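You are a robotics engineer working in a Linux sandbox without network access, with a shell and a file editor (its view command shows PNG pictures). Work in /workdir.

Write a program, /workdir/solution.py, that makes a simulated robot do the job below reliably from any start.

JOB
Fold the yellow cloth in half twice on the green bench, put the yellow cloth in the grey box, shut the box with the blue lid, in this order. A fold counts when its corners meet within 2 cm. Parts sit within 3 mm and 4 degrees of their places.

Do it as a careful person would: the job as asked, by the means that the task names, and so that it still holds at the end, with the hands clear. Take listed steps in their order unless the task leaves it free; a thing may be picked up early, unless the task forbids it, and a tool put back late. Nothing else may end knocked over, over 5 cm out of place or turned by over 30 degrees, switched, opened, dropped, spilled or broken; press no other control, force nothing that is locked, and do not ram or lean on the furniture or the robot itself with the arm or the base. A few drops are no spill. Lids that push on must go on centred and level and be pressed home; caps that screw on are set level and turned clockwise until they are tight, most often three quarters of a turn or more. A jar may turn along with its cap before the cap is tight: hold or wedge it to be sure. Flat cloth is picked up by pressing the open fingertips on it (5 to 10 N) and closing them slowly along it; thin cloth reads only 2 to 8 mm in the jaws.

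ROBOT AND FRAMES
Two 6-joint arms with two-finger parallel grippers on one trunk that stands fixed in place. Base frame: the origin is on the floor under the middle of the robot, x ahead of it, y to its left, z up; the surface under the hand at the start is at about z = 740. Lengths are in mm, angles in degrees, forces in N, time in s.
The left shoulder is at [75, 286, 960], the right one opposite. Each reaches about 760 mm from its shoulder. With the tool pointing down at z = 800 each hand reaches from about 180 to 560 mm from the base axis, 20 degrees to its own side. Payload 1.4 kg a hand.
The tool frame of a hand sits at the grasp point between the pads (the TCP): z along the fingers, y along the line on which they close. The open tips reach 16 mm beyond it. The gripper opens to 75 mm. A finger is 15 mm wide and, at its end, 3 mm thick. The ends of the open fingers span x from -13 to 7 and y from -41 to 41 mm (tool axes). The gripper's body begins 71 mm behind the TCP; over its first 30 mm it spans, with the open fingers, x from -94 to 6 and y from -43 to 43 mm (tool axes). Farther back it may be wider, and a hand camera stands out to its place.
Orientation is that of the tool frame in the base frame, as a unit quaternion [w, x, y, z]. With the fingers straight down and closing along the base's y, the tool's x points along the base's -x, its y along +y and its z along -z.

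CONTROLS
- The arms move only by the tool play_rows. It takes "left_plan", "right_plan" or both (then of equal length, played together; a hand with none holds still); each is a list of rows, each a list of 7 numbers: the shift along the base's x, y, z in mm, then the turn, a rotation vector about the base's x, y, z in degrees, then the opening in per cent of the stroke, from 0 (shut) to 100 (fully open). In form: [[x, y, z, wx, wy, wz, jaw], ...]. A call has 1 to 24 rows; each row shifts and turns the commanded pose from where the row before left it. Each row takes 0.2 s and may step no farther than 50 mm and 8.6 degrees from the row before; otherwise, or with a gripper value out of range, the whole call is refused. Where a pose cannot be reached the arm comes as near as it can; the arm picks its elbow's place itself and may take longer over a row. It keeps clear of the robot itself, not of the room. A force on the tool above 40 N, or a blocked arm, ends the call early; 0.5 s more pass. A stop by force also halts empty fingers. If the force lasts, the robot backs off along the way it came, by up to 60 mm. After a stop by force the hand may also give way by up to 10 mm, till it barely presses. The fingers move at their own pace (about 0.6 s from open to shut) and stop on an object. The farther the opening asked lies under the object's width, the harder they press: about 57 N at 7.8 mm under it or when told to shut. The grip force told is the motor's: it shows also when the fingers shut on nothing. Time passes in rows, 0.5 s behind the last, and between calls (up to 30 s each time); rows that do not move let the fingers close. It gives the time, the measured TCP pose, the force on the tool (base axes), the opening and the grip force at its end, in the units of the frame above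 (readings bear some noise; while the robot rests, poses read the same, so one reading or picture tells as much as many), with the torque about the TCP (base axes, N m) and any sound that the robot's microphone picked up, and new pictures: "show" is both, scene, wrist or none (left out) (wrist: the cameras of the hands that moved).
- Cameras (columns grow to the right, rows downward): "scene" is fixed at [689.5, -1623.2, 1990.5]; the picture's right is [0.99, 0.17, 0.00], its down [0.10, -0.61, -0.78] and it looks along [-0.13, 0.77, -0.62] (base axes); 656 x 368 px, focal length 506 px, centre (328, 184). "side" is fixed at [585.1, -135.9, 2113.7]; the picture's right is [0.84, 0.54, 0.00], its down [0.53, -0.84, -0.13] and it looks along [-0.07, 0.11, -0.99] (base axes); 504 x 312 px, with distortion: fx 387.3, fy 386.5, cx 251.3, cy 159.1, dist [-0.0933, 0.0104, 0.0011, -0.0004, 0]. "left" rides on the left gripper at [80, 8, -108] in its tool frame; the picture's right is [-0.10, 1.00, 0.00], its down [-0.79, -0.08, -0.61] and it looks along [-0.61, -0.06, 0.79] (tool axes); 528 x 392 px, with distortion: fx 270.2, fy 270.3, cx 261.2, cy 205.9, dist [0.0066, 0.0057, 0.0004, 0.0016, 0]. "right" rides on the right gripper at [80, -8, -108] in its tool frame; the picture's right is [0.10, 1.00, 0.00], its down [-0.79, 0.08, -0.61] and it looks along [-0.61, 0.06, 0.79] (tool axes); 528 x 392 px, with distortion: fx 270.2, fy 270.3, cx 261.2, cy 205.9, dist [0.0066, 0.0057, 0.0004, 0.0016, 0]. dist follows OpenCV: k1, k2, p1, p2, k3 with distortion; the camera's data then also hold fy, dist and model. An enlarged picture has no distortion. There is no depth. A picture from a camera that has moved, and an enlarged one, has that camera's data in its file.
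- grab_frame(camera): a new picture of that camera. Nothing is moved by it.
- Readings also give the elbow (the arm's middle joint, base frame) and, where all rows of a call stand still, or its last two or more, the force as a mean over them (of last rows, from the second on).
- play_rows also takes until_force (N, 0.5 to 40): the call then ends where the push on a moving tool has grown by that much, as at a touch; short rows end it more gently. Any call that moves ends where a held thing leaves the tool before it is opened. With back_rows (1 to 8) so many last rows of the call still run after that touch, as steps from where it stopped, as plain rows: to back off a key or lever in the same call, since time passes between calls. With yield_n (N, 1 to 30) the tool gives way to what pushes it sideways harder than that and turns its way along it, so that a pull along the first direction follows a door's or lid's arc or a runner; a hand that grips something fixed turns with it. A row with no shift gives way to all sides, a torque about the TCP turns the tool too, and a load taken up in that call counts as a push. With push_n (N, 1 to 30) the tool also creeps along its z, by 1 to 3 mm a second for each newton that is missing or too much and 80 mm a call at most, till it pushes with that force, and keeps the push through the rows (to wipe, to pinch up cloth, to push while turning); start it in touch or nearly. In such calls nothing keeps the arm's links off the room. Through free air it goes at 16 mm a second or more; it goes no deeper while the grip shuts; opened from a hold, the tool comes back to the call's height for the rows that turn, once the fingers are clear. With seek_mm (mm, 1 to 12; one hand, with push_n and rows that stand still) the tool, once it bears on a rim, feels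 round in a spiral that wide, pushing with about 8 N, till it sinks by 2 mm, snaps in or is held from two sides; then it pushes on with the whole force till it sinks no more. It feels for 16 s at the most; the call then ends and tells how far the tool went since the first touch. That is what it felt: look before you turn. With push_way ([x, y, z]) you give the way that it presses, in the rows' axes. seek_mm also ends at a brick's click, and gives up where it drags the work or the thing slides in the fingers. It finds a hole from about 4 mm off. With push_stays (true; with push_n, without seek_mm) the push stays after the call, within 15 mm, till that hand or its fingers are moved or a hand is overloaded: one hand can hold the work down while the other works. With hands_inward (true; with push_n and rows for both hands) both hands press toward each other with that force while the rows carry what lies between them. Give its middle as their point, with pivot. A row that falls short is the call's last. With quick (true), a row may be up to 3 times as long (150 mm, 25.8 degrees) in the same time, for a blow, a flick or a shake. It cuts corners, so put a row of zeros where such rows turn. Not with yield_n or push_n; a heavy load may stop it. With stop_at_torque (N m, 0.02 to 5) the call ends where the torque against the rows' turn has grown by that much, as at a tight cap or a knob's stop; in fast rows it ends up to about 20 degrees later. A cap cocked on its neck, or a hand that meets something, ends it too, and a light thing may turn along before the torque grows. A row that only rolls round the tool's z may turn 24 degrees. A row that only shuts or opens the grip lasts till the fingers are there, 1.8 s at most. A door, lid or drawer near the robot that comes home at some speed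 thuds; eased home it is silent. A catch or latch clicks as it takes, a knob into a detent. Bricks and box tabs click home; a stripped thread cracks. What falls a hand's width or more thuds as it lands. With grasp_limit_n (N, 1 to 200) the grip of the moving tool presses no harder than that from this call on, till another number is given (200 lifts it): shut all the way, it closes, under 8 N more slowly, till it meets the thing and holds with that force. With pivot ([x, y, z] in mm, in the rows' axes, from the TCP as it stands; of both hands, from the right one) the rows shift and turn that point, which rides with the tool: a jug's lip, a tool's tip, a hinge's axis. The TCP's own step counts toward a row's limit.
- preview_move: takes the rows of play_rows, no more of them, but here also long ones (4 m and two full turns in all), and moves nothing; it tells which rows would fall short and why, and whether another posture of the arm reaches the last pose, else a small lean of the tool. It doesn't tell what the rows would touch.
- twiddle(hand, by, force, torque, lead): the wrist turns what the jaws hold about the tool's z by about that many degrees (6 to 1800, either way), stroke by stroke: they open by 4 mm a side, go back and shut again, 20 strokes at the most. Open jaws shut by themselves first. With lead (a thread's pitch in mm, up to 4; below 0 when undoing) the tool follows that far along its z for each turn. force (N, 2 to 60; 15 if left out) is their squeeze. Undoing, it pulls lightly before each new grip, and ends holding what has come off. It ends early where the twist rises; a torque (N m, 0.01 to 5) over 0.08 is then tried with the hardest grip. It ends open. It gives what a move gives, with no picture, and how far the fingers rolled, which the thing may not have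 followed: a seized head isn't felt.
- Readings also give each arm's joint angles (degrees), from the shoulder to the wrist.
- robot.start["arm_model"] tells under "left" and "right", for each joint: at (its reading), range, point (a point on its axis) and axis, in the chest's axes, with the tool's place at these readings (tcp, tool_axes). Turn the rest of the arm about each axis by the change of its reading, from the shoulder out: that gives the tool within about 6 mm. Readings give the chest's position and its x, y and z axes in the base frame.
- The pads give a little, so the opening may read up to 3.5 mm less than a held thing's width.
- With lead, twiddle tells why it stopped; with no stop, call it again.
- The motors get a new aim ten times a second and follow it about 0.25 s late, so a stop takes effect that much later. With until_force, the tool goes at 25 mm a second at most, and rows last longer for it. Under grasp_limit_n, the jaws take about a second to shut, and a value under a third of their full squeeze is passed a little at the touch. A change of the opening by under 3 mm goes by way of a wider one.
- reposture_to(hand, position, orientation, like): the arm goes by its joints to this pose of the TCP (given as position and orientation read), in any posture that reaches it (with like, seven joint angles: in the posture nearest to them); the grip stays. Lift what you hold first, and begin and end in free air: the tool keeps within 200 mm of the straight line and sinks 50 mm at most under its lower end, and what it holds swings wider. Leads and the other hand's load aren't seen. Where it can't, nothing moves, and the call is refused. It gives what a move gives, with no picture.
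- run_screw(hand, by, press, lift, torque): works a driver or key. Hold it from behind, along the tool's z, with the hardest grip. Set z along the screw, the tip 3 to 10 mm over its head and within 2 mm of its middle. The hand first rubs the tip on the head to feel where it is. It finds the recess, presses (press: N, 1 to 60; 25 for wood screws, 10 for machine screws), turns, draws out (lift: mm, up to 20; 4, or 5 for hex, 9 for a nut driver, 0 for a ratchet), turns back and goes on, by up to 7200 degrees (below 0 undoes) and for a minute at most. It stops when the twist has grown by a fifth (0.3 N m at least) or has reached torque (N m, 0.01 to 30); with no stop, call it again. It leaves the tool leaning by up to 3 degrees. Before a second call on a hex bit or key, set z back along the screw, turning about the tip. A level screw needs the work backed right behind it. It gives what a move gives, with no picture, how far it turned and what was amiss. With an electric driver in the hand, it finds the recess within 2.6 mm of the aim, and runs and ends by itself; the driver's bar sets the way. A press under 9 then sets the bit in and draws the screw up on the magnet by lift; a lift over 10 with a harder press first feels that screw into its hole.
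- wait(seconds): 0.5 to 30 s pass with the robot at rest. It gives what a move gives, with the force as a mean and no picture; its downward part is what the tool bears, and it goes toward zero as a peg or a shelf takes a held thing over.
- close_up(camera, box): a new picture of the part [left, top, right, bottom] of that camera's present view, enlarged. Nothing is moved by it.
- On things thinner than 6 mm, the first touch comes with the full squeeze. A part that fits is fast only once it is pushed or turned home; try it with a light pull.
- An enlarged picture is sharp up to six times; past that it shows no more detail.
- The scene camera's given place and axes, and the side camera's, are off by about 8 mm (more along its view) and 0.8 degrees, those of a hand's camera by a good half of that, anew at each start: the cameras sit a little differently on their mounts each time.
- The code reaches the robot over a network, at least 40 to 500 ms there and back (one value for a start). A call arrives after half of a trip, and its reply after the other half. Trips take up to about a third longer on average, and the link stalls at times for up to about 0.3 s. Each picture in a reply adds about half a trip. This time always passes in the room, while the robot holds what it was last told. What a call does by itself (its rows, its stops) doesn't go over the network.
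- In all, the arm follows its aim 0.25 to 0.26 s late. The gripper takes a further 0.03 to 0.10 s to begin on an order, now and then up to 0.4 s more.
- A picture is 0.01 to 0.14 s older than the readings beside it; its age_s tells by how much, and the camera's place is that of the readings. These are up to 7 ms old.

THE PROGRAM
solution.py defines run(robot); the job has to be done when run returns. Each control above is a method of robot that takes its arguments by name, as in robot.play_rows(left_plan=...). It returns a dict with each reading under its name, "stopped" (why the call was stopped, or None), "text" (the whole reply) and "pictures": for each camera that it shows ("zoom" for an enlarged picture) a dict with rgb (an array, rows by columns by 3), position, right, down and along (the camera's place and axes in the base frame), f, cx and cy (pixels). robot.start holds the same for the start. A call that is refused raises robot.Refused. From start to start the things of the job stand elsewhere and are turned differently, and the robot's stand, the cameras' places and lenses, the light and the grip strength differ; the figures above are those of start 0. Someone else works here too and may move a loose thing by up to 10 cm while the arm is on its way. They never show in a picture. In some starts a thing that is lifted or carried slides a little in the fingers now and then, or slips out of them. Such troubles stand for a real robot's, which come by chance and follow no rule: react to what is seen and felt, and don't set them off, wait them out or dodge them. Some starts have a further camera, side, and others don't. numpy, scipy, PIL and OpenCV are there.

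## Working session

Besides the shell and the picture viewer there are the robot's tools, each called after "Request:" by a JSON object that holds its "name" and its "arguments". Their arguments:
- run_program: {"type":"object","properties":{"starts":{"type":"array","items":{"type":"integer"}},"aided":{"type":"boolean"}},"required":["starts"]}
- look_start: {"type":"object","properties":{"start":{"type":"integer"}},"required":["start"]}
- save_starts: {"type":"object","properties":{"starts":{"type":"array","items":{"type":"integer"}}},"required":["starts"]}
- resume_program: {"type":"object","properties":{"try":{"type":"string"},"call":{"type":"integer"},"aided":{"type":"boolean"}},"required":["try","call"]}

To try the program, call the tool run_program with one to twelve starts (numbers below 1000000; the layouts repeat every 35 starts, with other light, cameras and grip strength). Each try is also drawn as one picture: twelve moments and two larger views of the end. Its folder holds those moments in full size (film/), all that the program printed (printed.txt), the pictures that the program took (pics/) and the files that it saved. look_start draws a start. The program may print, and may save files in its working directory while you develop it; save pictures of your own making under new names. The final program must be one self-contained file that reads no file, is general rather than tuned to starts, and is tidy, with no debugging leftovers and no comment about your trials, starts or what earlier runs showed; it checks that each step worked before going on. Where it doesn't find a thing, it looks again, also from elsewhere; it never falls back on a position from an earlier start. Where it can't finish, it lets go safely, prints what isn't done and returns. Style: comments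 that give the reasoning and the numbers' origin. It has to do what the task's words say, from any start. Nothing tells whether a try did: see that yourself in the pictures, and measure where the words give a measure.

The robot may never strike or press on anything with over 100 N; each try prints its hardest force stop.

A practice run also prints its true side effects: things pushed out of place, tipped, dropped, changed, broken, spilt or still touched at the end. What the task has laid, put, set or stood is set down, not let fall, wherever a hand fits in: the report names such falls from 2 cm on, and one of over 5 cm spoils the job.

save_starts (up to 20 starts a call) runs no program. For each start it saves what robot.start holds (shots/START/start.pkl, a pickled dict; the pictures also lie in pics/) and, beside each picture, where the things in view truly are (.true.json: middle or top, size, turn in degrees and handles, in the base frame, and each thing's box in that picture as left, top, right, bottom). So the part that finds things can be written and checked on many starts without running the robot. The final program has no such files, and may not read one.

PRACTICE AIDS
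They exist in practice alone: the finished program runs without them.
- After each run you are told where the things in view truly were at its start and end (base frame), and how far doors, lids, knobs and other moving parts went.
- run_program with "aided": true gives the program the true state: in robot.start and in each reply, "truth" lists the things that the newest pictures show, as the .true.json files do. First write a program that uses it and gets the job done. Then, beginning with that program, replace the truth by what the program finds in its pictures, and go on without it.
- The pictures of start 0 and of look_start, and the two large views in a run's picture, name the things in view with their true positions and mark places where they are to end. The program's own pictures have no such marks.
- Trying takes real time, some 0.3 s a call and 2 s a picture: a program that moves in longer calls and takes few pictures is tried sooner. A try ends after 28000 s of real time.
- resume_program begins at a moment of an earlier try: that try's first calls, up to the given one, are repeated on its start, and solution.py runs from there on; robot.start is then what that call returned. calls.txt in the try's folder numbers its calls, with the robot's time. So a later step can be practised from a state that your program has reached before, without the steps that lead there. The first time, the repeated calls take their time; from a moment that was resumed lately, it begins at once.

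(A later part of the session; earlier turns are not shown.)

```bash
cd /workdir; cat src/a_base.py
```

```text
import math
import re
from collections import namedtuple

import cv2
import numpy as np
from scipy import ndimage
from scipy.spatial.transform import Rotation

UP = np.array([0.0, 0.0, 1.0])
AHEAD = np.array([1.0, 0.0, 0.0])
DOWN = np.diag([-1.0, 1.0, -1.0])
JOINTS = [0, 1, 3, 4, 5, 6]
STROKE = 75.0
EMPTY = 0.8
TIP = np.array([4.0, 0.0, 16.0])
APEX = np.array([7.0, 38.5, 14.0])
STIFFNESS = np.array([80.0, 80.0, 80.0, 10.0, 10.0, 10.0])
ERROR_MEAN = np.r_[np.zeros(6), 0.04, 0.06, 0.45, np.zeros(9)]
ERROR_SIGMA = np.r_[1.5, 1.5, 1.5, 3, 3, 3, 0.03, 0.04, 0.2, 4, 4, 8, 0.5, 0.5, 0.5, 15, 15, 15]
PLAY = np.array([0.2, 0.15, 0.15, 0.25, 0.25, 0.3])
EASINGS = sorted((math.hypot(tilt, twist), tilt, twist) for tilt in range(-30, 55, 5) for twist in range(0, 40, 6))
EDGE_TERMS = 5
CELL = 4.0
GRID = np.stack(np.meshgrid(np.arange(140, 900, CELL), np.arange(-640, 640, CELL), 0.0, indexing="ij"), -1)[:, :, 0]

Slab = namedtuple("Slab", "name colour half radius depth top knob")
LID = Slab("lid", "blue", 102.0, 10.0, 3.0, 9.0, 26.0)
BOX = Slab("box", "grey", 100.0, 9.0, 45.0, 45.0, 0.0)
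KNOB = 13.0
# (z, least x, greatest x, half width at the least)
HULL = [(16, -13, 7, 0), (-12, -35, 15, 10), (-40, -60, 22, 20), (-71, -94, 30, 43), (-101, -94, 105, 43)]


class Trouble(Exception):
    """A step did not work."""


def turn(degrees):
    return cv2.Rodrigues(np.radians(np.asarray(degrees, float)))[0]


def turn_vector(matrix):
    return np.degrees(Rotation.from_matrix(matrix).as_rotvec())


def unit(v):
    return np.asarray(v, float) / np.linalg.norm(v)


def heading(degrees):
    return np.array([np.cos(np.radians(degrees)), np.sin(np.radians(degrees)), 0.0])


def bearing(v):
    return np.degrees(np.arctan2(v[1], v[0]))


def wrap(degrees, period=360.0):
    return (degrees + period / 2) % period - period / 2


def hand_axes(yaw=0.0, tilt=0.0):
    return turn([0, 0, yaw]) @ turn([0, -tilt, 0]) @ DOWN


def fit(blocks, mean, sigma, scales, first=None):
    x = np.array(mean if first is None else first, float)
    weight = 1.0 / np.asarray(sigma, float) ** 2
    for scale in scales:
        normal, slope = np.diag(weight), weight * (x - mean)
        for function, index in blocks:
            part = x[index]
            miss = function(part)
            if len(miss) == 0:
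                continue
            jac = np.array([function(part + 1e-3 * e) - miss for e in np.eye(len(part))]).T / 1e-3
            trust = 1.0 / (1.0 + (miss / scale) ** 2)
            normal[np.ix_(index, index)] += jac.T @ (jac * trust[:, None])
            slope[index] += jac.T @ (trust * miss)
        x -= np.linalg.solve(normal, slope)
    return x


class Arm:
    def __init__(self, name, start):
        self.name = name
        self.side = 1 if name == "left" else -1
        model, chest = start["arm_model"][name], np.array(start["chest position"])
        self.zero = np.array(model["at"])[JOINTS]
        self.limits = np.array(model["range"])[JOINTS]
        self.points = np.array(model["point"])[JOINTS] + chest
        self.axes = np.array([unit(a) for a in np.array(model["axis"])[JOINTS]])
        self.tool = (np.array(model["tcp"]) + chest,
                     Rotation.from_matrix(np.array(model["tool_axes"]).T).as_matrix())
        self.base = self.points[0]
        place, rot, points, _ = self.chain(np.array([0, 0, 90, 90, 90, 0]))
        self.shoulder = points[1] - self.base
        self.wrist = rot.T @ (np.array([points[5][0], place[1], points[4][2]]) - place)
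        forearm = points[3] - points[2]
        self.lengths = points[2][2] - points[1][2], np.linalg.norm(forearm), points[3][2] - points[4][2]
        self.crook = math.atan2(forearm[2], forearm[0])
        self.errors = ERROR_MEAN.copy()
        self.trim = np.zeros(6)
        self.read(start)
        self.command = self.chain(self.angles)[:2]
        self.adrift = True
        self.jaw = self.width
        place, axes = camera_pose(start["pictures"][name])
        self.mount = (self.command[1].T @ (place - self.command[0]), self.command[1].T @ axes)

    def read(self, reply):
        self.angles = np.array(reply[self.name + "_joint angles"])[JOINTS]
        self.width = reply[self.name + "_gripper_width"]
        self.force = np.array(reply.get(self.name + "_mean force", reply[self.name + "_ft_force"]))

    def chain(self, angles):
        rot, shift, points, axes = np.eye(3), np.zeros(3), [], []
        for point, axis, angle in zip(self.points, self.axes, angles - self.zero):
            points.append(rot @ point + shift)
            axes.append(rot @ axis)
            rot = rot @ turn(axis * angle)
            shift = points[-1] - rot @ point
        return rot @ self.tool[0] + shift, rot @ self.tool[1], np.array(points), np.array(axes)

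    def moments(self, angles):
        place, rot, points, axes = self.chain(angles)
        masses = [(2, points[2], 9.0), (3, points[3], 8.0), (6, place + rot @ [-40, 0, -120], 12.0)]
        return np.array([sum(np.cross(at - points[j], -UP * newtons) @ axes[j] / 1000
                             for link, at, newtons in masses if link > j) for j in (1, 2, 3)])

    def slack(self, angles, errors=None, moments=None):
        errors = self.errors if errors is None else errors
        moments = self.moments(angles) if moments is None else moments
        return errors[:6] + np.r_[0, errors[6:9] * moments, 0, 0]

    def pose(self):
        place, rot = self.chain(self.angles + self.slack(self.angles))[:2]
        return place + self.errors[15:], rot

    def tip(self):
        place, rot = self.pose()
        return place + rot @ TIP

    def lens(self, errors=None):
        errors = self.errors if errors is None else errors
        return self.mount[0] + self.mount[1] @ errors[9:12], self.mount[1] @ turn(errors[12:15])

    def camera(self, angles, errors=None, moments=None, play=0.0):
        errors = self.errors if errors is None else errors
        place, rot = self.chain(angles + self.slack(angles, errors, moments) + play)[:2]
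        offset, axes = self.lens(errors)
        return place + errors[15:] + rot @ offset, rot @ axes

    def solve(self, place, rot, margin=0.0):
        wrist = place - self.errors[15:] + rot @ self.wrist - self.base
        swing = math.atan2(wrist[1], wrist[0])
        cos, sin = math.cos(swing), math.sin(swing)
        x, _, z = (np.array([[cos, sin, 0], [-sin, cos, 0], [0, 0, 1]]) @ rot).T
        pitch = math.atan2(z[0], z[2]) % (2 * math.pi)
        level = np.array([math.cos(pitch), 0, -math.sin(pitch)])
        roll = math.atan2(x @ [-z[1] * math.sin(pitch), math.hypot(z[0], z[2]), -z[1] * math.cos(pitch)], x @ level)
        upper, fore, link = self.lengths
        out = math.hypot(wrist[0], wrist[1]) - self.shoulder[0] - link * math.sin(pitch)
        high = wrist[2] - self.shoulder[2] - link * math.cos(pitch)
        bend = (out ** 2 + high ** 2 - upper ** 2 - fore ** 2) / (2 * upper * fore)
        if abs(bend) > math.cos(math.radians(3 * margin)):
            return None
        bend = math.acos(bend)
        lift = math.atan2(out, high) - math.atan2(fore * math.sin(bend), upper + fore * math.cos(bend))
        elbow = bend + self.crook
        angles = np.degrees([-self.side * swing, lift, elbow, pitch - lift - elbow,
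                             math.pi / 2 + self.side * math.asin(z[1]), -self.side * roll])
        inside = (angles > self.limits[:, 0] + margin).all() and (angles < self.limits[:, 1] - margin).all()
        return angles if inside else None

    def reaches(self, tip, rot, margin=6.0):
        place = tip - rot @ TIP
        camera, palm = place + rot @ self.mount[0] - self.base, place - 160 * rot[:, 2]
        clear = (camera[0] > 138 or camera[2] > 50) and palm[0] > (252 if abs(palm[1]) < 200 else 225)
        return clear and self.solve(place, rot, margin) is not None

    def ease(self, tip, rot, margin=6.0):
        """The reachable axes nearest to the wanted ones, and how far they differ."""
        swing = bearing(tip - self.base)
        back = -np.sign(wrap(bearing(-rot[:, 0]) - swing))
        for cost, tilt, twist in EASINGS:
            eased = turn(heading(swing - 90) * tilt) @ turn(UP * back * twist) @ rot
            if self.reaches(tip, eased, margin):
                return eased, cost
        return rot, np.inf

    def aim(self, tip, rot):
        angles = self.solve(tip - rot @ TIP, rot)
        if angles is None:
            raise Trouble(f"the {self.name} hand cannot reach {np.round(tip)}")
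        return angles - self.slack(angles)

    def order(self, tip, rot, push=None):
        angles = self.aim(tip, rot)
        if push is not None:
            points, axes = self.chain(angles)[2:]
            angles = angles + np.degrees(np.cross(axes, tip - points) @ push / 1000 / STIFFNESS)
        return self.chain(angles + self.trim)[:2]


def camera_pose(picture):
    axes = np.c_[picture["right"], picture["down"], picture["along"]]
    return np.array(picture["position"], float), Rotation.from_matrix(axes).as_matrix()


class View:
    def __init__(self, picture, arm=None):
        self.rgb = picture["rgb"]
        self.arm = arm
        self.angles = None if arm is None else arm.angles.copy()
        self.place, self.axes = camera_pose(picture) if arm is None else arm.camera(arm.angles)
        self.focal = picture["f"]
        self.matrix = np.array([[picture["f"], 0, picture["cx"] - 0.5],
                                [0, picture.get("fy", picture["f"]), picture["cy"] - 0.5], [0, 0, 1]])
        self.dist = np.array(picture.get("dist", np.zeros(5)), float)
        hsv = cv2.cvtColor(cv2.GaussianBlur(self.rgb, (0, 0), 0.7), cv2.COLOR_RGB2HSV).astype(int)
        hue, sat, val = 2 * hsv[..., 0], hsv[..., 1], hsv[..., 2]
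        self.yellow = (hue > 32) & (hue < 70) & (sat > 145) & (val > 35)
        self.green = (hue > 80) & (hue < 190) & (sat > 45) & (val > 18)
        self.blue = (hue > 205) & (hue < 250) & (sat > 80) & (val > 40)
        self.grey = (sat < 60) & (val > 55) & ~self.green

    def rays(self, pixels):
        if len(pixels) == 0:
            return np.zeros((0, 3))
        flat = cv2.undistortPoints(np.array(pixels, float).reshape(-1, 1, 2), self.matrix, self.dist)
        return np.c_[flat.reshape(-1, 2), np.ones(len(pixels))]

    def on_level(self, pixels, z):
        rays = self.rays(pixels) @ self.axes.T
        return self.place + rays * ((z - self.place[2]) / np.minimum(rays[:, 2:], -1e-3))

    def pixels(self, points):
        local = (np.asarray(points, float).reshape(-1, 3) - self.place) @ self.axes
        flat = local[:, :2] / np.maximum(local[:, 2:], 1e-6)
        ahead = (local[:, 2] > 1) & (np.abs(flat).max(axis=1) < 1.5)
        x, y = np.where(ahead[:, None], flat, 0.0).T
        k1, k2, p1, p2, k3 = self.dist
        r2 = x * x + y * y
        radial = 1 + r2 * (k1 + r2 * (k2 + r2 * k3))
        bent = np.c_[x * radial + 2 * p1 * x * y + p2 * (r2 + 2 * x * x),
                     y * radial + p1 * (r2 + 2 * y * y) + 2 * p2 * x * y]
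        return np.where(ahead[:, None], bent * np.diag(self.matrix)[:2] + self.matrix[:2, 2], -1e4)

    def at(self, image, pixels, order=0):
        pixels = np.asarray(pixels)
        return ndimage.map_coordinates(image, [pixels[..., 1], pixels[..., 0]], order=order)

    def border(self, mask, outside, shade, every=5):
        """Sub-pixel points where the mask meets the outside mask."""
        labels, _ = ndimage.label(mask)
        mask = mask & (np.bincount(labels.ravel())[labels] > 300)
        contours = cv2.findContours(mask.astype(np.uint8), cv2.RETR_EXTERNAL, cv2.CHAIN_APPROX_NONE)[0]
        if not contours:
            return np.zeros((0, 2))
        pixels = np.vstack([c[::every, 0] for c in contours])
        pixels = pixels[((pixels > 6) & (pixels < np.array(mask.shape[::-1]) - 7)).all(axis=1)]
        slope = np.dstack(np.gradient(cv2.GaussianBlur(mask.astype(np.float32), (0, 0), 2))[::-1])
        out = -slope[pixels[:, 1], pixels[:, 0]]
        out /= np.linalg.norm(out, axis=1, keepdims=True) + 1e-9
        keep = self.at(outside, pixels + 5 * out) & self.at(outside, pixels + 3 * out)
        pixels, out = pixels[keep], out[keep]
        steps = np.arange(-4, 4.01, 0.25)
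        profile = self.at(shade, pixels[:, None] + steps[:, None] * out[:, None], 1)
        high, low = profile[:, :4].mean(axis=1), profile[:, -4:].mean(axis=1)
        share = np.clip((profile - low[:, None]) / (high - low + 1e-6)[:, None], 0, 1)
        return pixels + out * (0.25 * share.sum(axis=1) - 4.125)[:, None]

    def yellowness(self):
        return self.rgb.astype(np.float32) @ np.float32([1.0, 0.3, -0.8])

    def rim(self, colour):
        rgb = self.rgb.astype(np.float32)
        return self.border(getattr(self, colour), self.green, rgb @ np.float32([0.5, -1.0, 0.5]), 3)

    def cloth_border(self, every=5):
        return self.border(self.yellow, self.green, self.yellowness(), every)


def finger_apexes(view):
    """Pixels of the two finger ends, each only where cloth lies behind it."""
    arm, found = view.arm, {}
    shade = view.yellowness()
    for sign in (1, -1):
        local = (APEX * [1, sign, 1] - arm.mount[0]) @ arm.mount[1]
        u, v = np.round(view.matrix @ local / local[2])[:2].astype(int)
        left, top = u - 40, v - 35
        patch, cloth = shade[top:v + 35, left:u + 40], view.yellow[top:v + 35, left:u + 40]
        if cloth.mean() < 0.3:
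            continue
        bright, dark = np.median(patch[cloth]), np.percentile(patch, 2)
        fine = cv2.resize(patch, None, fx=4, fy=4, interpolation=cv2.INTER_LINEAR)
        labels, _ = ndimage.label(fine < (bright + dark) / 2)
        lowest = labels[-1][labels[-1] > 0]
        if len(lowest) == 0:
            continue
        rows, columns = np.nonzero(labels == np.bincount(lowest).argmax())
        end = rows < rows.min() + 8
        apex = np.array([left + (columns[end].mean() + 0.5) / 4 - 0.5, top + rows.min() / 4 - 0.5])
        around = np.linspace(np.pi, 2 * np.pi, 9)
        if rows.min() > 8 and np.ptp(columns[end]) < 40 and view.at(
                view.yellow, apex + 6 * np.c_[np.cos(around), np.sin(around)]).all():
            found[sign] = apex
    return found


def outline_miss(points, corners, bows):
    nearest, miss, normals = np.full(len(points), 1e9), np.zeros(len(points)), np.zeros((len(points), 2))
    for k in range(4):
        edge = corners[(k + 1) % 4] - corners[k]
        length = np.linalg.norm(edge)
        normal = np.array([edge[1], -edge[0]]) / length
        along = (points - corners[k]) @ edge / length ** 2
        within = np.clip(along, 0, 1)
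        off = (points - corners[k]) @ normal - np.sin(np.pi * np.outer(within, 1 + np.arange(EDGE_TERMS))) @ bows[k]
        distance = np.hypot(off, (along - within) * length)
        closer = distance < nearest
        nearest[closer], miss[closer], normals[closer] = distance[closer], np.copysign(distance, off)[closer], normal
    return miss, normals
< truncated lines 326-418 >
...) * view.focal / 0.7
        return miss

    def square(x):
        sides = np.linalg.norm(x.reshape(4, 2) - np.roll(x.reshape(4, 2), 1, axis=0), axis=1)
        return np.r_[(sides - sides.mean()) / 4, (np.linalg.norm(x[:2] - x[4:6]) - np.linalg.norm(x[2:4] - x[6:])) / 10]

    def anchor_block(arm):
        angles = np.mean([view.angles for view in views if view.arm is arm], axis=0)
        read, moments = arm.chain(angles)[0], arm.moments(angles)
        return lambda x: (arm.chain(angles + arm.slack(angles, x, moments))[0] + x[15:] - read) / 4

    blocks += [(square, np.arange(8))] + [(anchor_block(arm), own[arm]) for arm in arms]
    for view in views:
        play = sum(map(len, mean)) + np.arange(6)
        mean.append(np.zeros(6))
        sigma.append(PLAY)
        pixels = view.cloth_border()
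        near = np.linalg.norm(view.on_level(pixels, bench) - corners.mean(axis=0), axis=1) < 300
        edges.append((edge_block(view, view.rays(pixels[near]), view.arm.moments(view.angles)),
                      np.r_[np.arange(shape), own[view.arm], play]))
        blocks += [(apex_block(view, sign, view.rays([pixel])[0]), own[view.arm])
                   for sign, pixel in finger_apexes(view).items()]
    x = fit(edges + blocks, np.concatenate(mean), np.concatenate(sigma), [60, 40, 25, 15, 10, 6, 4, 3, 2, 2, 2, 2])
    for arm in arms:
        arm.errors = x[own[arm]]
    misses = [np.percentile(np.abs(f(x[i])), 75) * 0.7 if len(f(x[i])) else 0.0 for f, i in edges]
    play = np.abs([x[i[-6:]] / PLAY for _, i in edges]).max()
    note("calibrate", x[8], np.round(misses, 2).tolist(), play, len(blocks) - 3)  #D
    return Sheet(np.c_[x[:8].reshape(4, 2), np.full(4, x[8])], x[9:shape].reshape(4, -1)), max(misses) < 1.5 and play < 4


def spot_slab(views, slab, height, least=0.25):
    """Rough pose of the box or lid: a square rimmed with its colour, with green all round it."""
    counts = np.zeros((3, GRID[..., 0].size))
    for view in views:
        pixels = view.pixels(GRID + UP * height)
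        counts += [view.at(mask, pixels) for mask in (getattr(view, slab.colour), view.yellow, view.green)]
    seen = counts.sum(axis=0).reshape(GRID.shape[:2]) > 0
    own, yellow, green = (counts / (counts.sum(axis=0) + 1e-6)).reshape(3, *GRID.shape[:2]).astype(np.float32)
    reach = np.arange(-38, 39) * CELL
    offsets = np.stack(np.meshgrid(reach, reach, 0.0, indexing="ij"), -1)[:, :, 0]
    best = 0.0, None
    for yaw in range(-42, 48, 6):
        out = np.abs(offsets @ turn(UP * yaw)).max(axis=-1) - slab.half
        score = 1.0
        for share, low, high in ((own + yellow, -slab.half - 1, -2), (own, -18, -2), (green + 0.4 * ~seen, 2, 18)):
            zone = ((out > low) & (out < high)).astype(np.float32)
            score = score * cv2.filter2D(share.astype(np.float32), -1, zone / zone.sum(), borderType=cv2.BORDER_CONSTANT)
        if score.max() > best[0]:
            best = score.max(), (GRID.reshape(-1, 3)[score.argmax()] + UP * height, turn(UP * yaw))
    note("spot", slab.name, best[0], best[1] and (best[1][0], bearing(best[1][1][:, 0])))  #D
    return best[1] if best[0] > least else None


def trace_slab(views, slab, guess, sigma, gate=25.0):
    """Fits the silhouette; gives the pose and how many of the four sides were seen to fit."""
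    rays = [view.rays(view.rim(slab.colour)) @ view.axes.T for view in views]
    eyes = np.vstack([np.tile(view.place, (len(own), 1)) for view, own in zip(views, rays)])
    rays = np.vstack(rays)
    steep = rays[:, 2] < -0.3
    eyes, rays = eyes[steep], rays[steep]

    def pose(x):
        return guess[0] + x[:3], turn(x[3:]) @ guess[1]

    def grazes(x):
        place, rot = pose(x)
        start, way = (eyes - place) @ rot, rays @ rot
        depth = (np.linspace(0, -slab.depth, 2 + int(slab.depth / 6)) - start[:, 2:]) / way[:, 2:]
        points = start[:, None, :2] + way[:, None, :2] * depth[..., None]
        corner = np.abs(points) - (slab.half - slab.radius)
        out = np.linalg.norm(np.maximum(corner, 0), axis=-1) + np.minimum(corner.max(axis=-1), 0) - slab.radius
        return out.min(axis=1), points[np.arange(len(out)), out.argmin(axis=1)]

    near = np.abs(grazes(np.zeros(6))[0]) < gate
    eyes, rays = eyes[near], rays[near]
    x = fit([(lambda x: grazes(x)[0], np.arange(6))], np.zeros(6), sigma, [15, 10, 6, 3, 2, 1, 1, 0.7])
    out, points = grazes(x)
    points = points[np.abs(out) < 1.5]
    sides = np.bincount(np.round(np.arctan2(points[:, 1], points[:, 0]) / (np.pi / 2)).astype(int) % 4, minlength=4)
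    note("trace", slab.name, pose(x)[0], turn_vector(pose(x)[1]), sides, len(out), np.round(np.median(np.abs(out)), 2) if len(out) else None)  #D
    return pose(x), int((sides >= 10).sum())


def between(a, b, t):
    return a[0] + t * (b[0] - a[0]), turn(t * turn_vector(b[1] @ a[1].T)) @ a[1]


def viewpoint(arm, target, distance, yaw, tilt=0.0, ahead=22.0):
    """A pose from which the hand camera sees the target, `ahead` degrees off the tool's z."""
    outward = heading(bearing(target - arm.base))
    for spare in (20, 0):
        for extra in range(0, 60, 5):
            rot = turn(np.cross(outward, UP) * extra) @ hand_axes(yaw, tilt)
            sight = rot @ [-np.sin(np.radians(ahead)), 0, np.cos(np.radians(ahead))]
            tip = target - distance * sight + rot @ (TIP - arm.mount[0])
            if arm.reaches(tip, rot) and arm.reaches(tip + spare * outward, rot):
                return tip, rot
    return None


class Rig:
    def __init__(self, robot):
        self.robot = robot
        self.left, self.right = self.arms = [Arm(name, robot.start) for name in ("left", "right")]
        self.fixed = [name for name in ("scene", "side") if name in robot.start["pictures"]]
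        self.bench = 740.0
        self.reply = robot.start
        self.free = np.zeros(GRID.shape[:2], bool)
        self.places = {"cloth": None, "box": None, "lid": None}
        self.size = None

    def play(self, commands, jaws=None, **options):
        """commands: arm -> list of commanded poses, one for each row."""
        count, done = len(next(iter(commands.values()))), 0
        while done < count:
            part, plans = range(done, min(done + 24, count)), {}
            for arm, poses in commands.items():
                rows = plans[arm.name + "_plan"] = []
                for k in part:
                    arm.jaw = arm.jaw if jaws is None else jaws[k]
                    step = np.r_[poses[k][0] - arm.command[0], turn_vector(poses[k][1] @ arm.command[1].T)]
                    step /= max(1.0, np.linalg.norm(step[:3]) / 49, np.linalg.norm(step[3:]) / 8.5)
                    rows.append([*step.tolist(), float(np.clip(100 * arm.jaw / STROKE, 0, 100))])
                    arm.command = arm.command[0] + step[:3], turn(step[3:]) @ arm.command[1]
            self.reply = self.robot.play_rows(**plans, **options)
            for arm in self.arms:
                arm.read(self.reply)
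            stopped, done = self.reply["stopped"] or "", part.stop
            if stopped or "out of reach" in self.reply["text"]:
                note("STOPPED", self.reply["time_s"], [k.replace("out of reach, approached as far as the arm can","short")[:105] for k in self.reply["text"].split("\n") if not re.match("(left|right|chest|time)[_ ][a-z_ ]*:|stops so|.*joints allow", k)], [a.width for a in commands])  #D
                far = any(float(mm) > 12 for mm in re.findall(r"short by ([\d.]+) mm", self.reply["text"]))
                far = far or any(np.linalg.norm(arm.chain(arm.angles)[0] - arm.command[0]) > 40 for arm in commands) and not stopped
                for arm in commands:
                    if stopped or far or arm.name + " hand out of reach" in self.reply["text"]:
                        arm.command, arm.adrift = arm.chain(arm.angles)[:2], True
                row = re.search(r"row (\d+)", stopped)
                if row and "left the tool" in stopped and all(arm.width > EMPTY for arm in commands):
                    done = min(part.start + int(row.group(1)), count - 1)
                elif stopped or far:
                    return False
        return True

    def follow(self, tracks, speed, jaw=None, **options):
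        """tracks: arm -> commanded poses to pass through; speed in mm/s."""
        tracks = {arm: [arm.command] + list(track) for arm, track in tracks.items()}
        cost = np.max([[max(np.linalg.norm(b[0] - a[0]) / (0.2 * speed),
                            np.linalg.norm(turn_vector(b[1] @ a[1].T)) / min(8.0, 0.1 * speed), 1e-6)
                        for a, b in zip(track, track[1:])] for track in tracks.values()], axis=0)
        marks = np.r_[0, np.cumsum(cost)]
        pace = np.ones(int(np.ceil(marks[-1])) + 1)
        pace[0] = pace[-1] = 0.5
        where = np.interp(np.cumsum(pace) / pace.sum() * marks[-1], marks, np.arange(len(marks)))
        legs = np.minimum(where.astype(int), len(cost) - 1)
        commands = {arm: [between(track[k], track[k + 1], w - k) for k, w in zip(legs, where)]
                    for arm, track in tracks.items()}
        return self.play(commands, None if jaw is None else [jaw] * len(where), **options)

    def move(self, stations, speed=100.0, jaw=None):
        """stations: a list of dicts arm -> (tip, axes), passed in straight lines."""
        if not self.follow({arm: [arm.order(*poses[arm]) for poses in stations] for arm in stations[0]}, speed, jaw):
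            raise Trouble("a move was cut short")

    def swing(self, goals, jaw=None, speed=220.0):
        tracks = {}
        for arm, (tip, rot) in goals.items():
            arm.trim = np.zeros(6)
            goal = arm.aim(tip, rot)
            track = [arm.chain(arm.angles + t * (goal - arm.angles))[:2] for t in np.linspace(0, 1, 9)]
            floor = min(track[0][0][2], track[-1][0][2])
            tracks[arm] = [(place + UP * max(0.0, floor - place[2]), axes) for place, axes in track[1:]]
        if not self.follow(tracks, speed, jaw):
            return False
        for arm in goals:
            if arm.adrift:
                self.anchor(arm)
        return True

    def travel(self, goals, jaw=None):
        for speed in (220.0, 150.0, 100.0):
            if self.swing(goals, jaw, speed):
                return
            if self.reply["stopped"]:
                break
        raise Trouble("a hand did not get to its place")

    def allows(self, stations):
        """Asks the robot whether it would pass these stations clear of itself."""
        plans = {}
        for arm in stations[0]:
            if any(arm.solve(poses[arm][0] - poses[arm][1] @ TIP, poses[arm][1]) is None for poses in stations):
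                return False
            track = [arm.command] + [arm.order(*poses[arm]) for poses in stations]
            plans[arm.name + "_plan"] = [[*(b[0] - a[0]).tolist(), *turn_vector(b[1] @ a[1].T).tolist(), min(100.0, 100 * arm.jaw / STROKE)]
                                         for a, b in zip(track, track[1:])]
        text = self.robot.preview_move(**plans)["text"]
        if "fall short" in text: note("preview", text[:150])  #D
        return "fall short" not in text

    def anchor(self, arm):
        x, y, z, w = Rotation.from_matrix(arm.command[1]).as_quat()
        try:
            self.reply = self.robot.reposture_to(hand=arm.name, position=arm.command[0].tolist(), orientation=[w, x, y, z],
                                                 like=self.reply[arm.name + "_joint angles"])
        except self.robot.Refused:
            return
        arm.read(self.reply)
        arm.adrift = False

    def settle(self, poses, tolerance=1.0):
        for _ in range(3):
            off = {arm: pose for arm, pose in poses.items()
                   if np.linalg.norm((arm.tip() - pose[0]) * [1, 1, 0.5]) > tolerance
                   or np.linalg.norm(turn_vector(arm.pose()[1] @ pose[1].T)) > 0.5 * tolerance}
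            if not off:
                break
            for arm, pose in off.items():
                arm.trim = np.clip(arm.trim + 0.8 * (arm.aim(*pose) - arm.angles), -2, 2)
            self.play({arm: [arm.order(*pose)] * 2 for arm, pose in off.items()})
        show(self, "settled", list(poses), poses)  #D

    def press(self, poses, force):
        tracks = {arm: [arm.order(tip - UP, rot), arm.order(tip, rot, -force * UP)] for arm, (tip, rot) in poses.items()}
        if not self.follow(tracks, 40.0):
            raise Trouble("the hand met something on its way down")

    def hold(self, arms, jaws):
        return self.play({arm: [arm.command] * len(jaws) for arm in arms}, jaws)

    def home(self, arm):
        return np.array([280.0, arm.side * 330.0, self.bench + 220]), hand_axes()

    def look(self, arm):
        return View(self.robot.grab_frame(camera=arm.name)["pictures"][arm.name], arm)

    def look_fixed(self):
        return [View(self.robot.grab_frame(camera=name)["pictures"][name]) for name in self.fixed]

    def chart(self, views):
        free, taken = False, False
        for view in views:
            pixels = view.pixels(GRID + UP * self.bench)
            free = free | view.at(view.green | view.yellow, pixels)
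            taken = taken | view.at(view.blue | view.grey, pixels)
        self.free = np.where(free | taken, free, self.free.ravel()).reshape(self.free.shape)

    def room(self):
        """A function: how far points lie inside the free part of the bench (below 0: outside)."""
        free = ndimage.binary_closing(self.free, iterations=2)
        depth = CELL * (ndimage.distance_transform_edt(free) - ndimage.distance_transform_edt(~free))
        return lambda points: ndimage.map_coordinates(depth, ((points - GRID[0, 0])[:, :2] / CELL).T, order=1, mode="nearest")

    def gap(self, points):
        """How near the points come to the box, the lid or its knob."""
        least = np.inf
        for slab in (BOX, LID):
            pose = self.places[slab.name]
            if pose is not None:
                local = (points - pose[0]) @ pose[1]
                for half, top in ((slab.half, 0.0), (KNOB, slab.knob)):
                    out = np.c_[np.abs(local[:, :2]) - half, local[:, 2] - top]
                    least = min(least, (np.linalg.norm(np.maximum(out, 0), axis=1) + np.minimum(out.max(axis=1), 0)).min())
        return least


def hull(stations, jaw):
    """Points on the outside of the hands at these stations."""
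    local = np.array([(x, sign * max(half, jaw / 2 + 4), z) for z, low, high, half in HULL
                      for x in np.linspace(low, high, 5) for sign in (-1, 0, 1)]) - TIP
    return np.vstack([tip + local @ rot.T for poses in stations for tip, rot in poses.values()])


def eased(poses):
    return {arm: (tip, arm.ease(tip, rot)[0]) for arm, (tip, rot) in poses.items()}


def shifted(poses, shift):
    return {arm: (tip + shift, rot) for arm, (tip, rot) in poses.items()}


def raised(poses, height):
    return eased(shifted(poses, UP * height))
```

```bash
cd /workdir; cat src/b_job.py src/d_lid.py
```

```text
# (forward, outward, distance, yaw, tilt, ahead)
SURVEY = [(0, 120, 380, -10, 0, 18), (0, 120, 330, -95, 0, 20), (60, 130, 260, 45, -10, 15),
          (40, 90, 230, -25, 20, 31), (-90, 160, 260, -50, 0, 15)]
SEARCH = [(400, 150), (600, 150), (400, 400), (600, 400)]


def view_from(rig, goals):
    goals = {arm: goal for arm, goal in goals.items() if goal is not None}
    if goals:
        rig.swing(goals, STROKE)
        rig.hold(list(goals), [STROKE])
    return [rig.look(arm) for arm in goals]


def search(rig, finder):
    """Looks all over the bench till the finder gives something."""
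    views = rig.look_fixed()
    for x, y in SEARCH:
        found = finder(views)
        if found is not None:
            return found
        views += view_from(rig, {arm: viewpoint(arm, np.array([x, arm.side * y, rig.bench]), 400, 0) for arm in rig.arms})
    return finder(views)


def note_slabs(rig, views, least):
    rig.chart(views)
    for slab in (BOX, LID):
        rig.places[slab.name] = spot_slab(views, slab, rig.bench + slab.top, least) or rig.places[slab.name]


def survey(rig):
    for _ in range(3):
        corners = search(rig, lambda views: find_cloth(views, rig.bench))
        if corners is None:
            raise Trouble("the cloth is not to be seen")
        views = []
        for forward, outward, distance, yaw, tilt, ahead in SURVEY:
            views += view_from(rig, {arm: viewpoint(arm, corners.mean(axis=0) + [forward, arm.side * outward, 0],
                                                    distance, arm.side * yaw, tilt, ahead) for arm in rig.arms})
        corners = find_cloth(views, rig.bench)
        if corners is None:
            continue
        sheet, agreed = calibrate(rig.arms, views, corners, rig.bench)
        if agreed:
            rig.bench = sheet.middle[2]
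            for view in views:
                view.place, view.axes = view.arm.camera(view.angles)
            note_slabs(rig, views, 0.25)
            rig.places["cloth"], rig.size = sheet.middle, sheet.lengths.mean()
            return sheet
        for arm in rig.arms:
            arm.errors = ERROR_MEAN.copy()
    raise Trouble("the pictures of the cloth do not agree")


def inspect(rig):
    for _ in range(3):
        middle = rig.places["cloth"]
        views = view_from(rig, {arm: viewpoint(arm, middle + [0, arm.side * 120, 0], 350, -65 * arm.side, ahead=19) for arm in rig.arms})
        note_slabs(rig, views, 0.45)
        sheet = trace_sheet(views, rig.bench, 10.0)
        if sheet is None:
            corners = search(rig, lambda views: find_cloth(views, rig.bench))
            if corners is None:
                break
            rig.places["cloth"] = corners.mean(axis=0)
            continue
        rig.places["cloth"] = sheet.middle
        note("inspect", np.round(sheet.corners[:, :2]).tolist(), sheet.lengths); draw(rig, views, sheet, "inspect")  #D
        if np.linalg.norm(sheet.middle - middle) < 50:
            return sheet
    raise Trouble("the cloth is not to be seen")


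def locate(rig, slab, arm, height=None):
    """The box or lid as one hand's camera sees it from above."""
    height = rig.bench + slab.top if height is None else height
    for _ in range(4):
        guess = rig.places[slab.name] or search(rig, lambda views: spot_slab(views, slab, height))
        if guess is None:
            break
        views = view_from(rig, {arm: viewpoint(arm, guess[0], 310, 0, -10, 21)})
        for view in views: keep(view.rgb, "locate")  #D
        pose = rig.places[slab.name] = spot_slab(views, slab, height) if views else None
        if pose is not None and np.linalg.norm(pose[0] - guess[0]) < 40:
            pose, sides = trace_slab(views, slab, pose, [10, 10, 1.5, 0.2, 0.2, 5])
            if sides >= 3:
                rig.chart(views)
                rig.places[slab.name] = pose
                return pose, views[0]
    raise Trouble(f"the {slab.name} is not to be seen")


def lies_still(views, sheet):
    points = np.array([sheet.on_edge(k, share) - 9 * sheet.normals[k] + 2 * UP for k in range(4) for share in np.linspace(0.1, 0.9, 9)])
    return sum(view.at(view.green, view.pixels(points)).sum() for view in views) < 3


def extent(view, start, way):
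    """How far the cloth reaches from a point along a way, or None where its end is hidden."""
    steps = np.arange(40, 200, 1.0)
    pixels = view.pixels(start + np.outer(steps, way))
    yellow, green = view.at(view.yellow, pixels), view.at(view.green, pixels)
    if not yellow.any():
        return None
    last = np.nonzero(yellow)[0].max()
    return steps[last] if green[last:last + 12].any() else None


def edge_shift(view, point, inward, half, height):
    """How far inward of a point the cloth's outline passes, or None where it is not seen there."""
    seen = view.on_level(view.cloth_border(1), point[2] + height) - point
    seen = seen[(np.abs(seen @ np.cross(UP, inward)) < half) & (np.abs(seen @ inward) < 16)]
    return np.median(seen @ inward) if len(seen) >= 8 else None


def knob_grip(lid, yaw, tilt):
    rot = turn(np.degrees(np.cross(UP, lid[1][:, 2]))) @ hand_axes(yaw, tilt)
    return lid[0] + 14.5 * lid[1][:, 2] + rot @ (TIP - [-1, 0, 7]), rot


def carried(grip, lid, goal):
    """The hand pose that brings the lid, held with this grip, to the goal."""
    change = goal[1] @ lid[1].T
    return goal[0] + change @ (grip[0] - lid[0]), change @ grip[1]


def plan_lid(arm, lid, goal, aligned):
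    best = np.inf, None, None
    own = wrap(bearing(lid[1][:, 0]), 90)
    for yaw in (own + np.arange(-90, 91, 90) if aligned else np.arange(-90, 91, 15)):
        for tilt in range(5, 30 if aligned else 55, 5):
            grip = knob_grip(lid, yaw, tilt)
            for quarter in range(4):
                end = goal[0], turn(UP * 90 * quarter) @ goal[1]
                twist = abs(wrap(bearing(end[1][:, 0]) - bearing(lid[1][:, 0])))
                cost = tilt + 0.1 * twist + 0.1 * abs(yaw)
                poses = grip, carried(grip, lid, end)
                if cost < best[0] and all(arm.reaches(tip + UP * high, rot, 8.0 if tilt < 35 else 4.0)
                                          for tip, rot in poses for high in (0, 65 if aligned else 35)):
                    best = cost, (yaw, tilt), end
    return best[1:]


def take_lid(rig, arm, lid, yaw, tilt):
    grip = {arm: knob_grip(lid, yaw, tilt)}
    rig.travel(raised(grip, 90), 55)
    rig.move([shifted(grip, 35 * UP)], 70)
    lid, sides = trace_slab([rig.look(arm)], LID, lid, [5, 5, 1, 0.3, 0.3, 3])
    if sides < 2:
        raise Trouble("the lid has been moved")
    grip = {arm: knob_grip(lid, yaw, tilt)}
    rig.move([shifted(grip, 3 * UP)], 50)
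    rig.settle(grip, 1.5)
    rig.hold([arm], [40, 30, 20, 10, 10])
    show(rig, "knob", [arm], grip)  #D
    if not 15 < arm.width < 35:
        raise Trouble("the fingers missed the knob")
    in_hand = (arm.tip(), arm.pose()[1]), lid
    arm.trim = np.zeros(6)
    rig.move([shifted(grip, 20 * UP)], 40)
    return lid_in_hand(rig, arm, in_hand)


def lid_in_hand(rig, arm, in_hand):
    """Where the held lid is now; gives the hand's pose and the lid's."""
    if not 15 < arm.width < 35:
        raise Trouble("the lid slipped out of the fingers")
    hand = arm.tip(), arm.pose()[1]
    view = rig.look(arm)
    keep(view.rgb, "held"); note("expect", carried(in_hand[1], in_hand[0], hand)[0], arm.width)  #D
    lid, sides = trace_slab([view], LID, carried(in_hand[1], in_hand[0], hand), [3, 3, 1.5, 1, 1, 3])
    return hand, lid


def release_lid(rig, arm):
    rig.hold([arm], [28, 34, 42, 50, 50])
    arm.trim = np.zeros(6)
    hand = {arm: (arm.tip(), arm.pose()[1])}
    rig.move([raised(hand, 40), raised(hand, 90)], 70)


def relay(rig, arm, lid):
    room = rig.room()
    rim = np.array([[a, b, 0] for a in (-1, 0, 1) for b in (-1, 0, 1)]) * LID.half
    sites = [np.array([x, y, rig.bench + LID.top]) for x in range(340, 500, 10) for y in range(-80, 90, 10)]
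    site = min(sites, key=lambda site: 3 * max(0, 25 - room(site + rim).min()) + math.hypot(site[0] - 400, site[1]))
    grip, goal = plan_lid(arm, lid, (site, np.eye(3)), False)
    note("relay", site, grip)  #D
    if grip is None:
        raise Trouble("the lid is out of reach")
    hand, lid = take_lid(rig, arm, lid, *grip)
    over = np.r_[goal[0][:2], max(lid[0][2], goal[0][2] + 14)], goal[1]
    rig.places["lid"] = goal
    rig.move([{arm: carried(hand, lid, between(lid, over, t))} for t in (0.25, 0.5, 0.75, 1)], 100)
    hand, lid = lid_in_hand(rig, arm, (hand, lid))
    poses = {arm: carried(hand, lid, goal)}
    rig.move([shifted(poses, 3 * UP)], 40)
    rig.press(poses, 3)
    show(rig, "set", [arm], poses)  #D
    rig.move([poses], 40)
    release_lid(rig, arm)


def put_on(rig, lid, grip, goal):
    arm = rig.right
    hand, lid = take_lid(rig, arm, lid, *grip)
    over = goal[0] + 16 * UP, goal[1]
    high = np.r_[lid[0][:2], max(lid[0][2], over[0][2])], lid[1]
    rig.move([{arm: carried(hand, lid, high)}], 60)
    rig.places["lid"] = goal
    rig.move([{arm: carried(hand, lid, between(high, over, t))} for t in (0.25, 0.5, 0.75, 1)], 100)
    hand, lid = lid_in_hand(rig, arm, (hand, lid))
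    poses = {arm: carried(hand, lid, goal)}
    rig.move([shifted(poses, 10 * UP)], 30)
    rig.settle(shifted(poses, 10 * UP), 0.7)
    truth(rig, "above")  #D
    rig.press(poses, 5)
    show(rig, "seat", [arm], poses); truth(rig, "seat")  #D
    rig.press(poses, 12)
    show(rig, "home", [arm], poses); truth(rig, "home")  #D
    rig.move([poses], 40)
    release_lid(rig, arm)


def seat_miss(lid, box):
    """How far the lid is from its seat: sideways and in height (mm), turned and tipped (degrees)."""
    miss = lid[0] - box[0] - UP * LID.depth
    return (math.hypot(*miss[:2]), abs(miss[2]), abs(wrap(bearing(lid[1][:, 0]) - bearing(box[1][:, 0]), 90)),
            math.degrees(math.acos(min(1.0, lid[1][2, 2]))))


def shut(rig):
    guess, box = rig.places["lid"], rig.places["box"]
    arm = rig.left if guess is None or guess[0][1] > 110 else rig.right
    rig.travel({other: rig.home(other) for other in rig.arms if other is not arm})
    lid = locate(rig, LID, arm, None if guess is None else guess[0][2])[0]
    note("seat miss", np.round(seat_miss(lid, box), 1))  #D
    if np.all(np.array(seat_miss(lid, box)) < [3, 3, 2, 1.5]):
        return True
    grip = None
    if arm is rig.right and lid[0][2] < rig.bench + LID.top + 5:
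        box = locate(rig, BOX, arm)[0]
        grip, goal = plan_lid(arm, lid, (box[0] + UP * LID.depth, box[1]), True)
        note("put on", grip)  #D
    if grip is None:
        relay(rig, arm, lid)
    else:
        put_on(rig, lid, grip, goal)
    return False


def let_go(rig):
    """Sets down whatever the hands hold, opens them and takes them clear."""
    holding = [arm for arm in rig.arms if arm.width > max(EMPTY, arm.jaw + 1)]
    for arm in rig.arms:
        arm.trim = np.zeros(6)
    if holding:
        drop = max(0.0, min(arm.tip()[2] for arm in holding) - rig.bench - 12)
        rig.follow({arm: [(arm.command[0] - drop * UP, arm.command[1])] for arm in holding}, 40, until_force=15)
    for arm in rig.arms:
        rig.hold([arm], [max(arm.width, jaw) for jaw in (10, 20, 30, 40, 45, 45)])
    lift = {arm: max(0.0, rig.bench + 110 - arm.tip()[2]) * UP for arm in rig.arms}
    rig.follow({arm: [(arm.command[0] + lift[arm] + [0, aside * arm.side, 0], arm.command[1]) for aside in (0, 50)] for arm in rig.arms}, 70)


def persist(rig, step, rounds):
    """Each round of a step looks first, and says so if it finds its work done; else it acts."""
    for _ in range(rounds):
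        try:
            if step(rig):
                return True
        except (Trouble, rig.robot.Refused) as trouble:
            print(f"{step.__name__}: {trouble}")
            note("TROUBLE", step.__name__, trouble)  #D
            let_go(rig)
    return False


def run(robot):
    rig = Rig(robot)
    setup(rig)  #D
    steps = [(fold, 12, "fold the cloth in half twice"), (stow, 6, "put the cloth in the box"), (shut, 10, "shut the box")]
    while steps and persist(rig, *steps[0][:2]):
        steps.pop(0)
    rig.travel({arm: rig.home(arm) for arm in rig.arms})
    print("Not done: " + "; ".join(step[2] for step in steps) if steps else "Done.")
    note("END", len(steps))  #D
```

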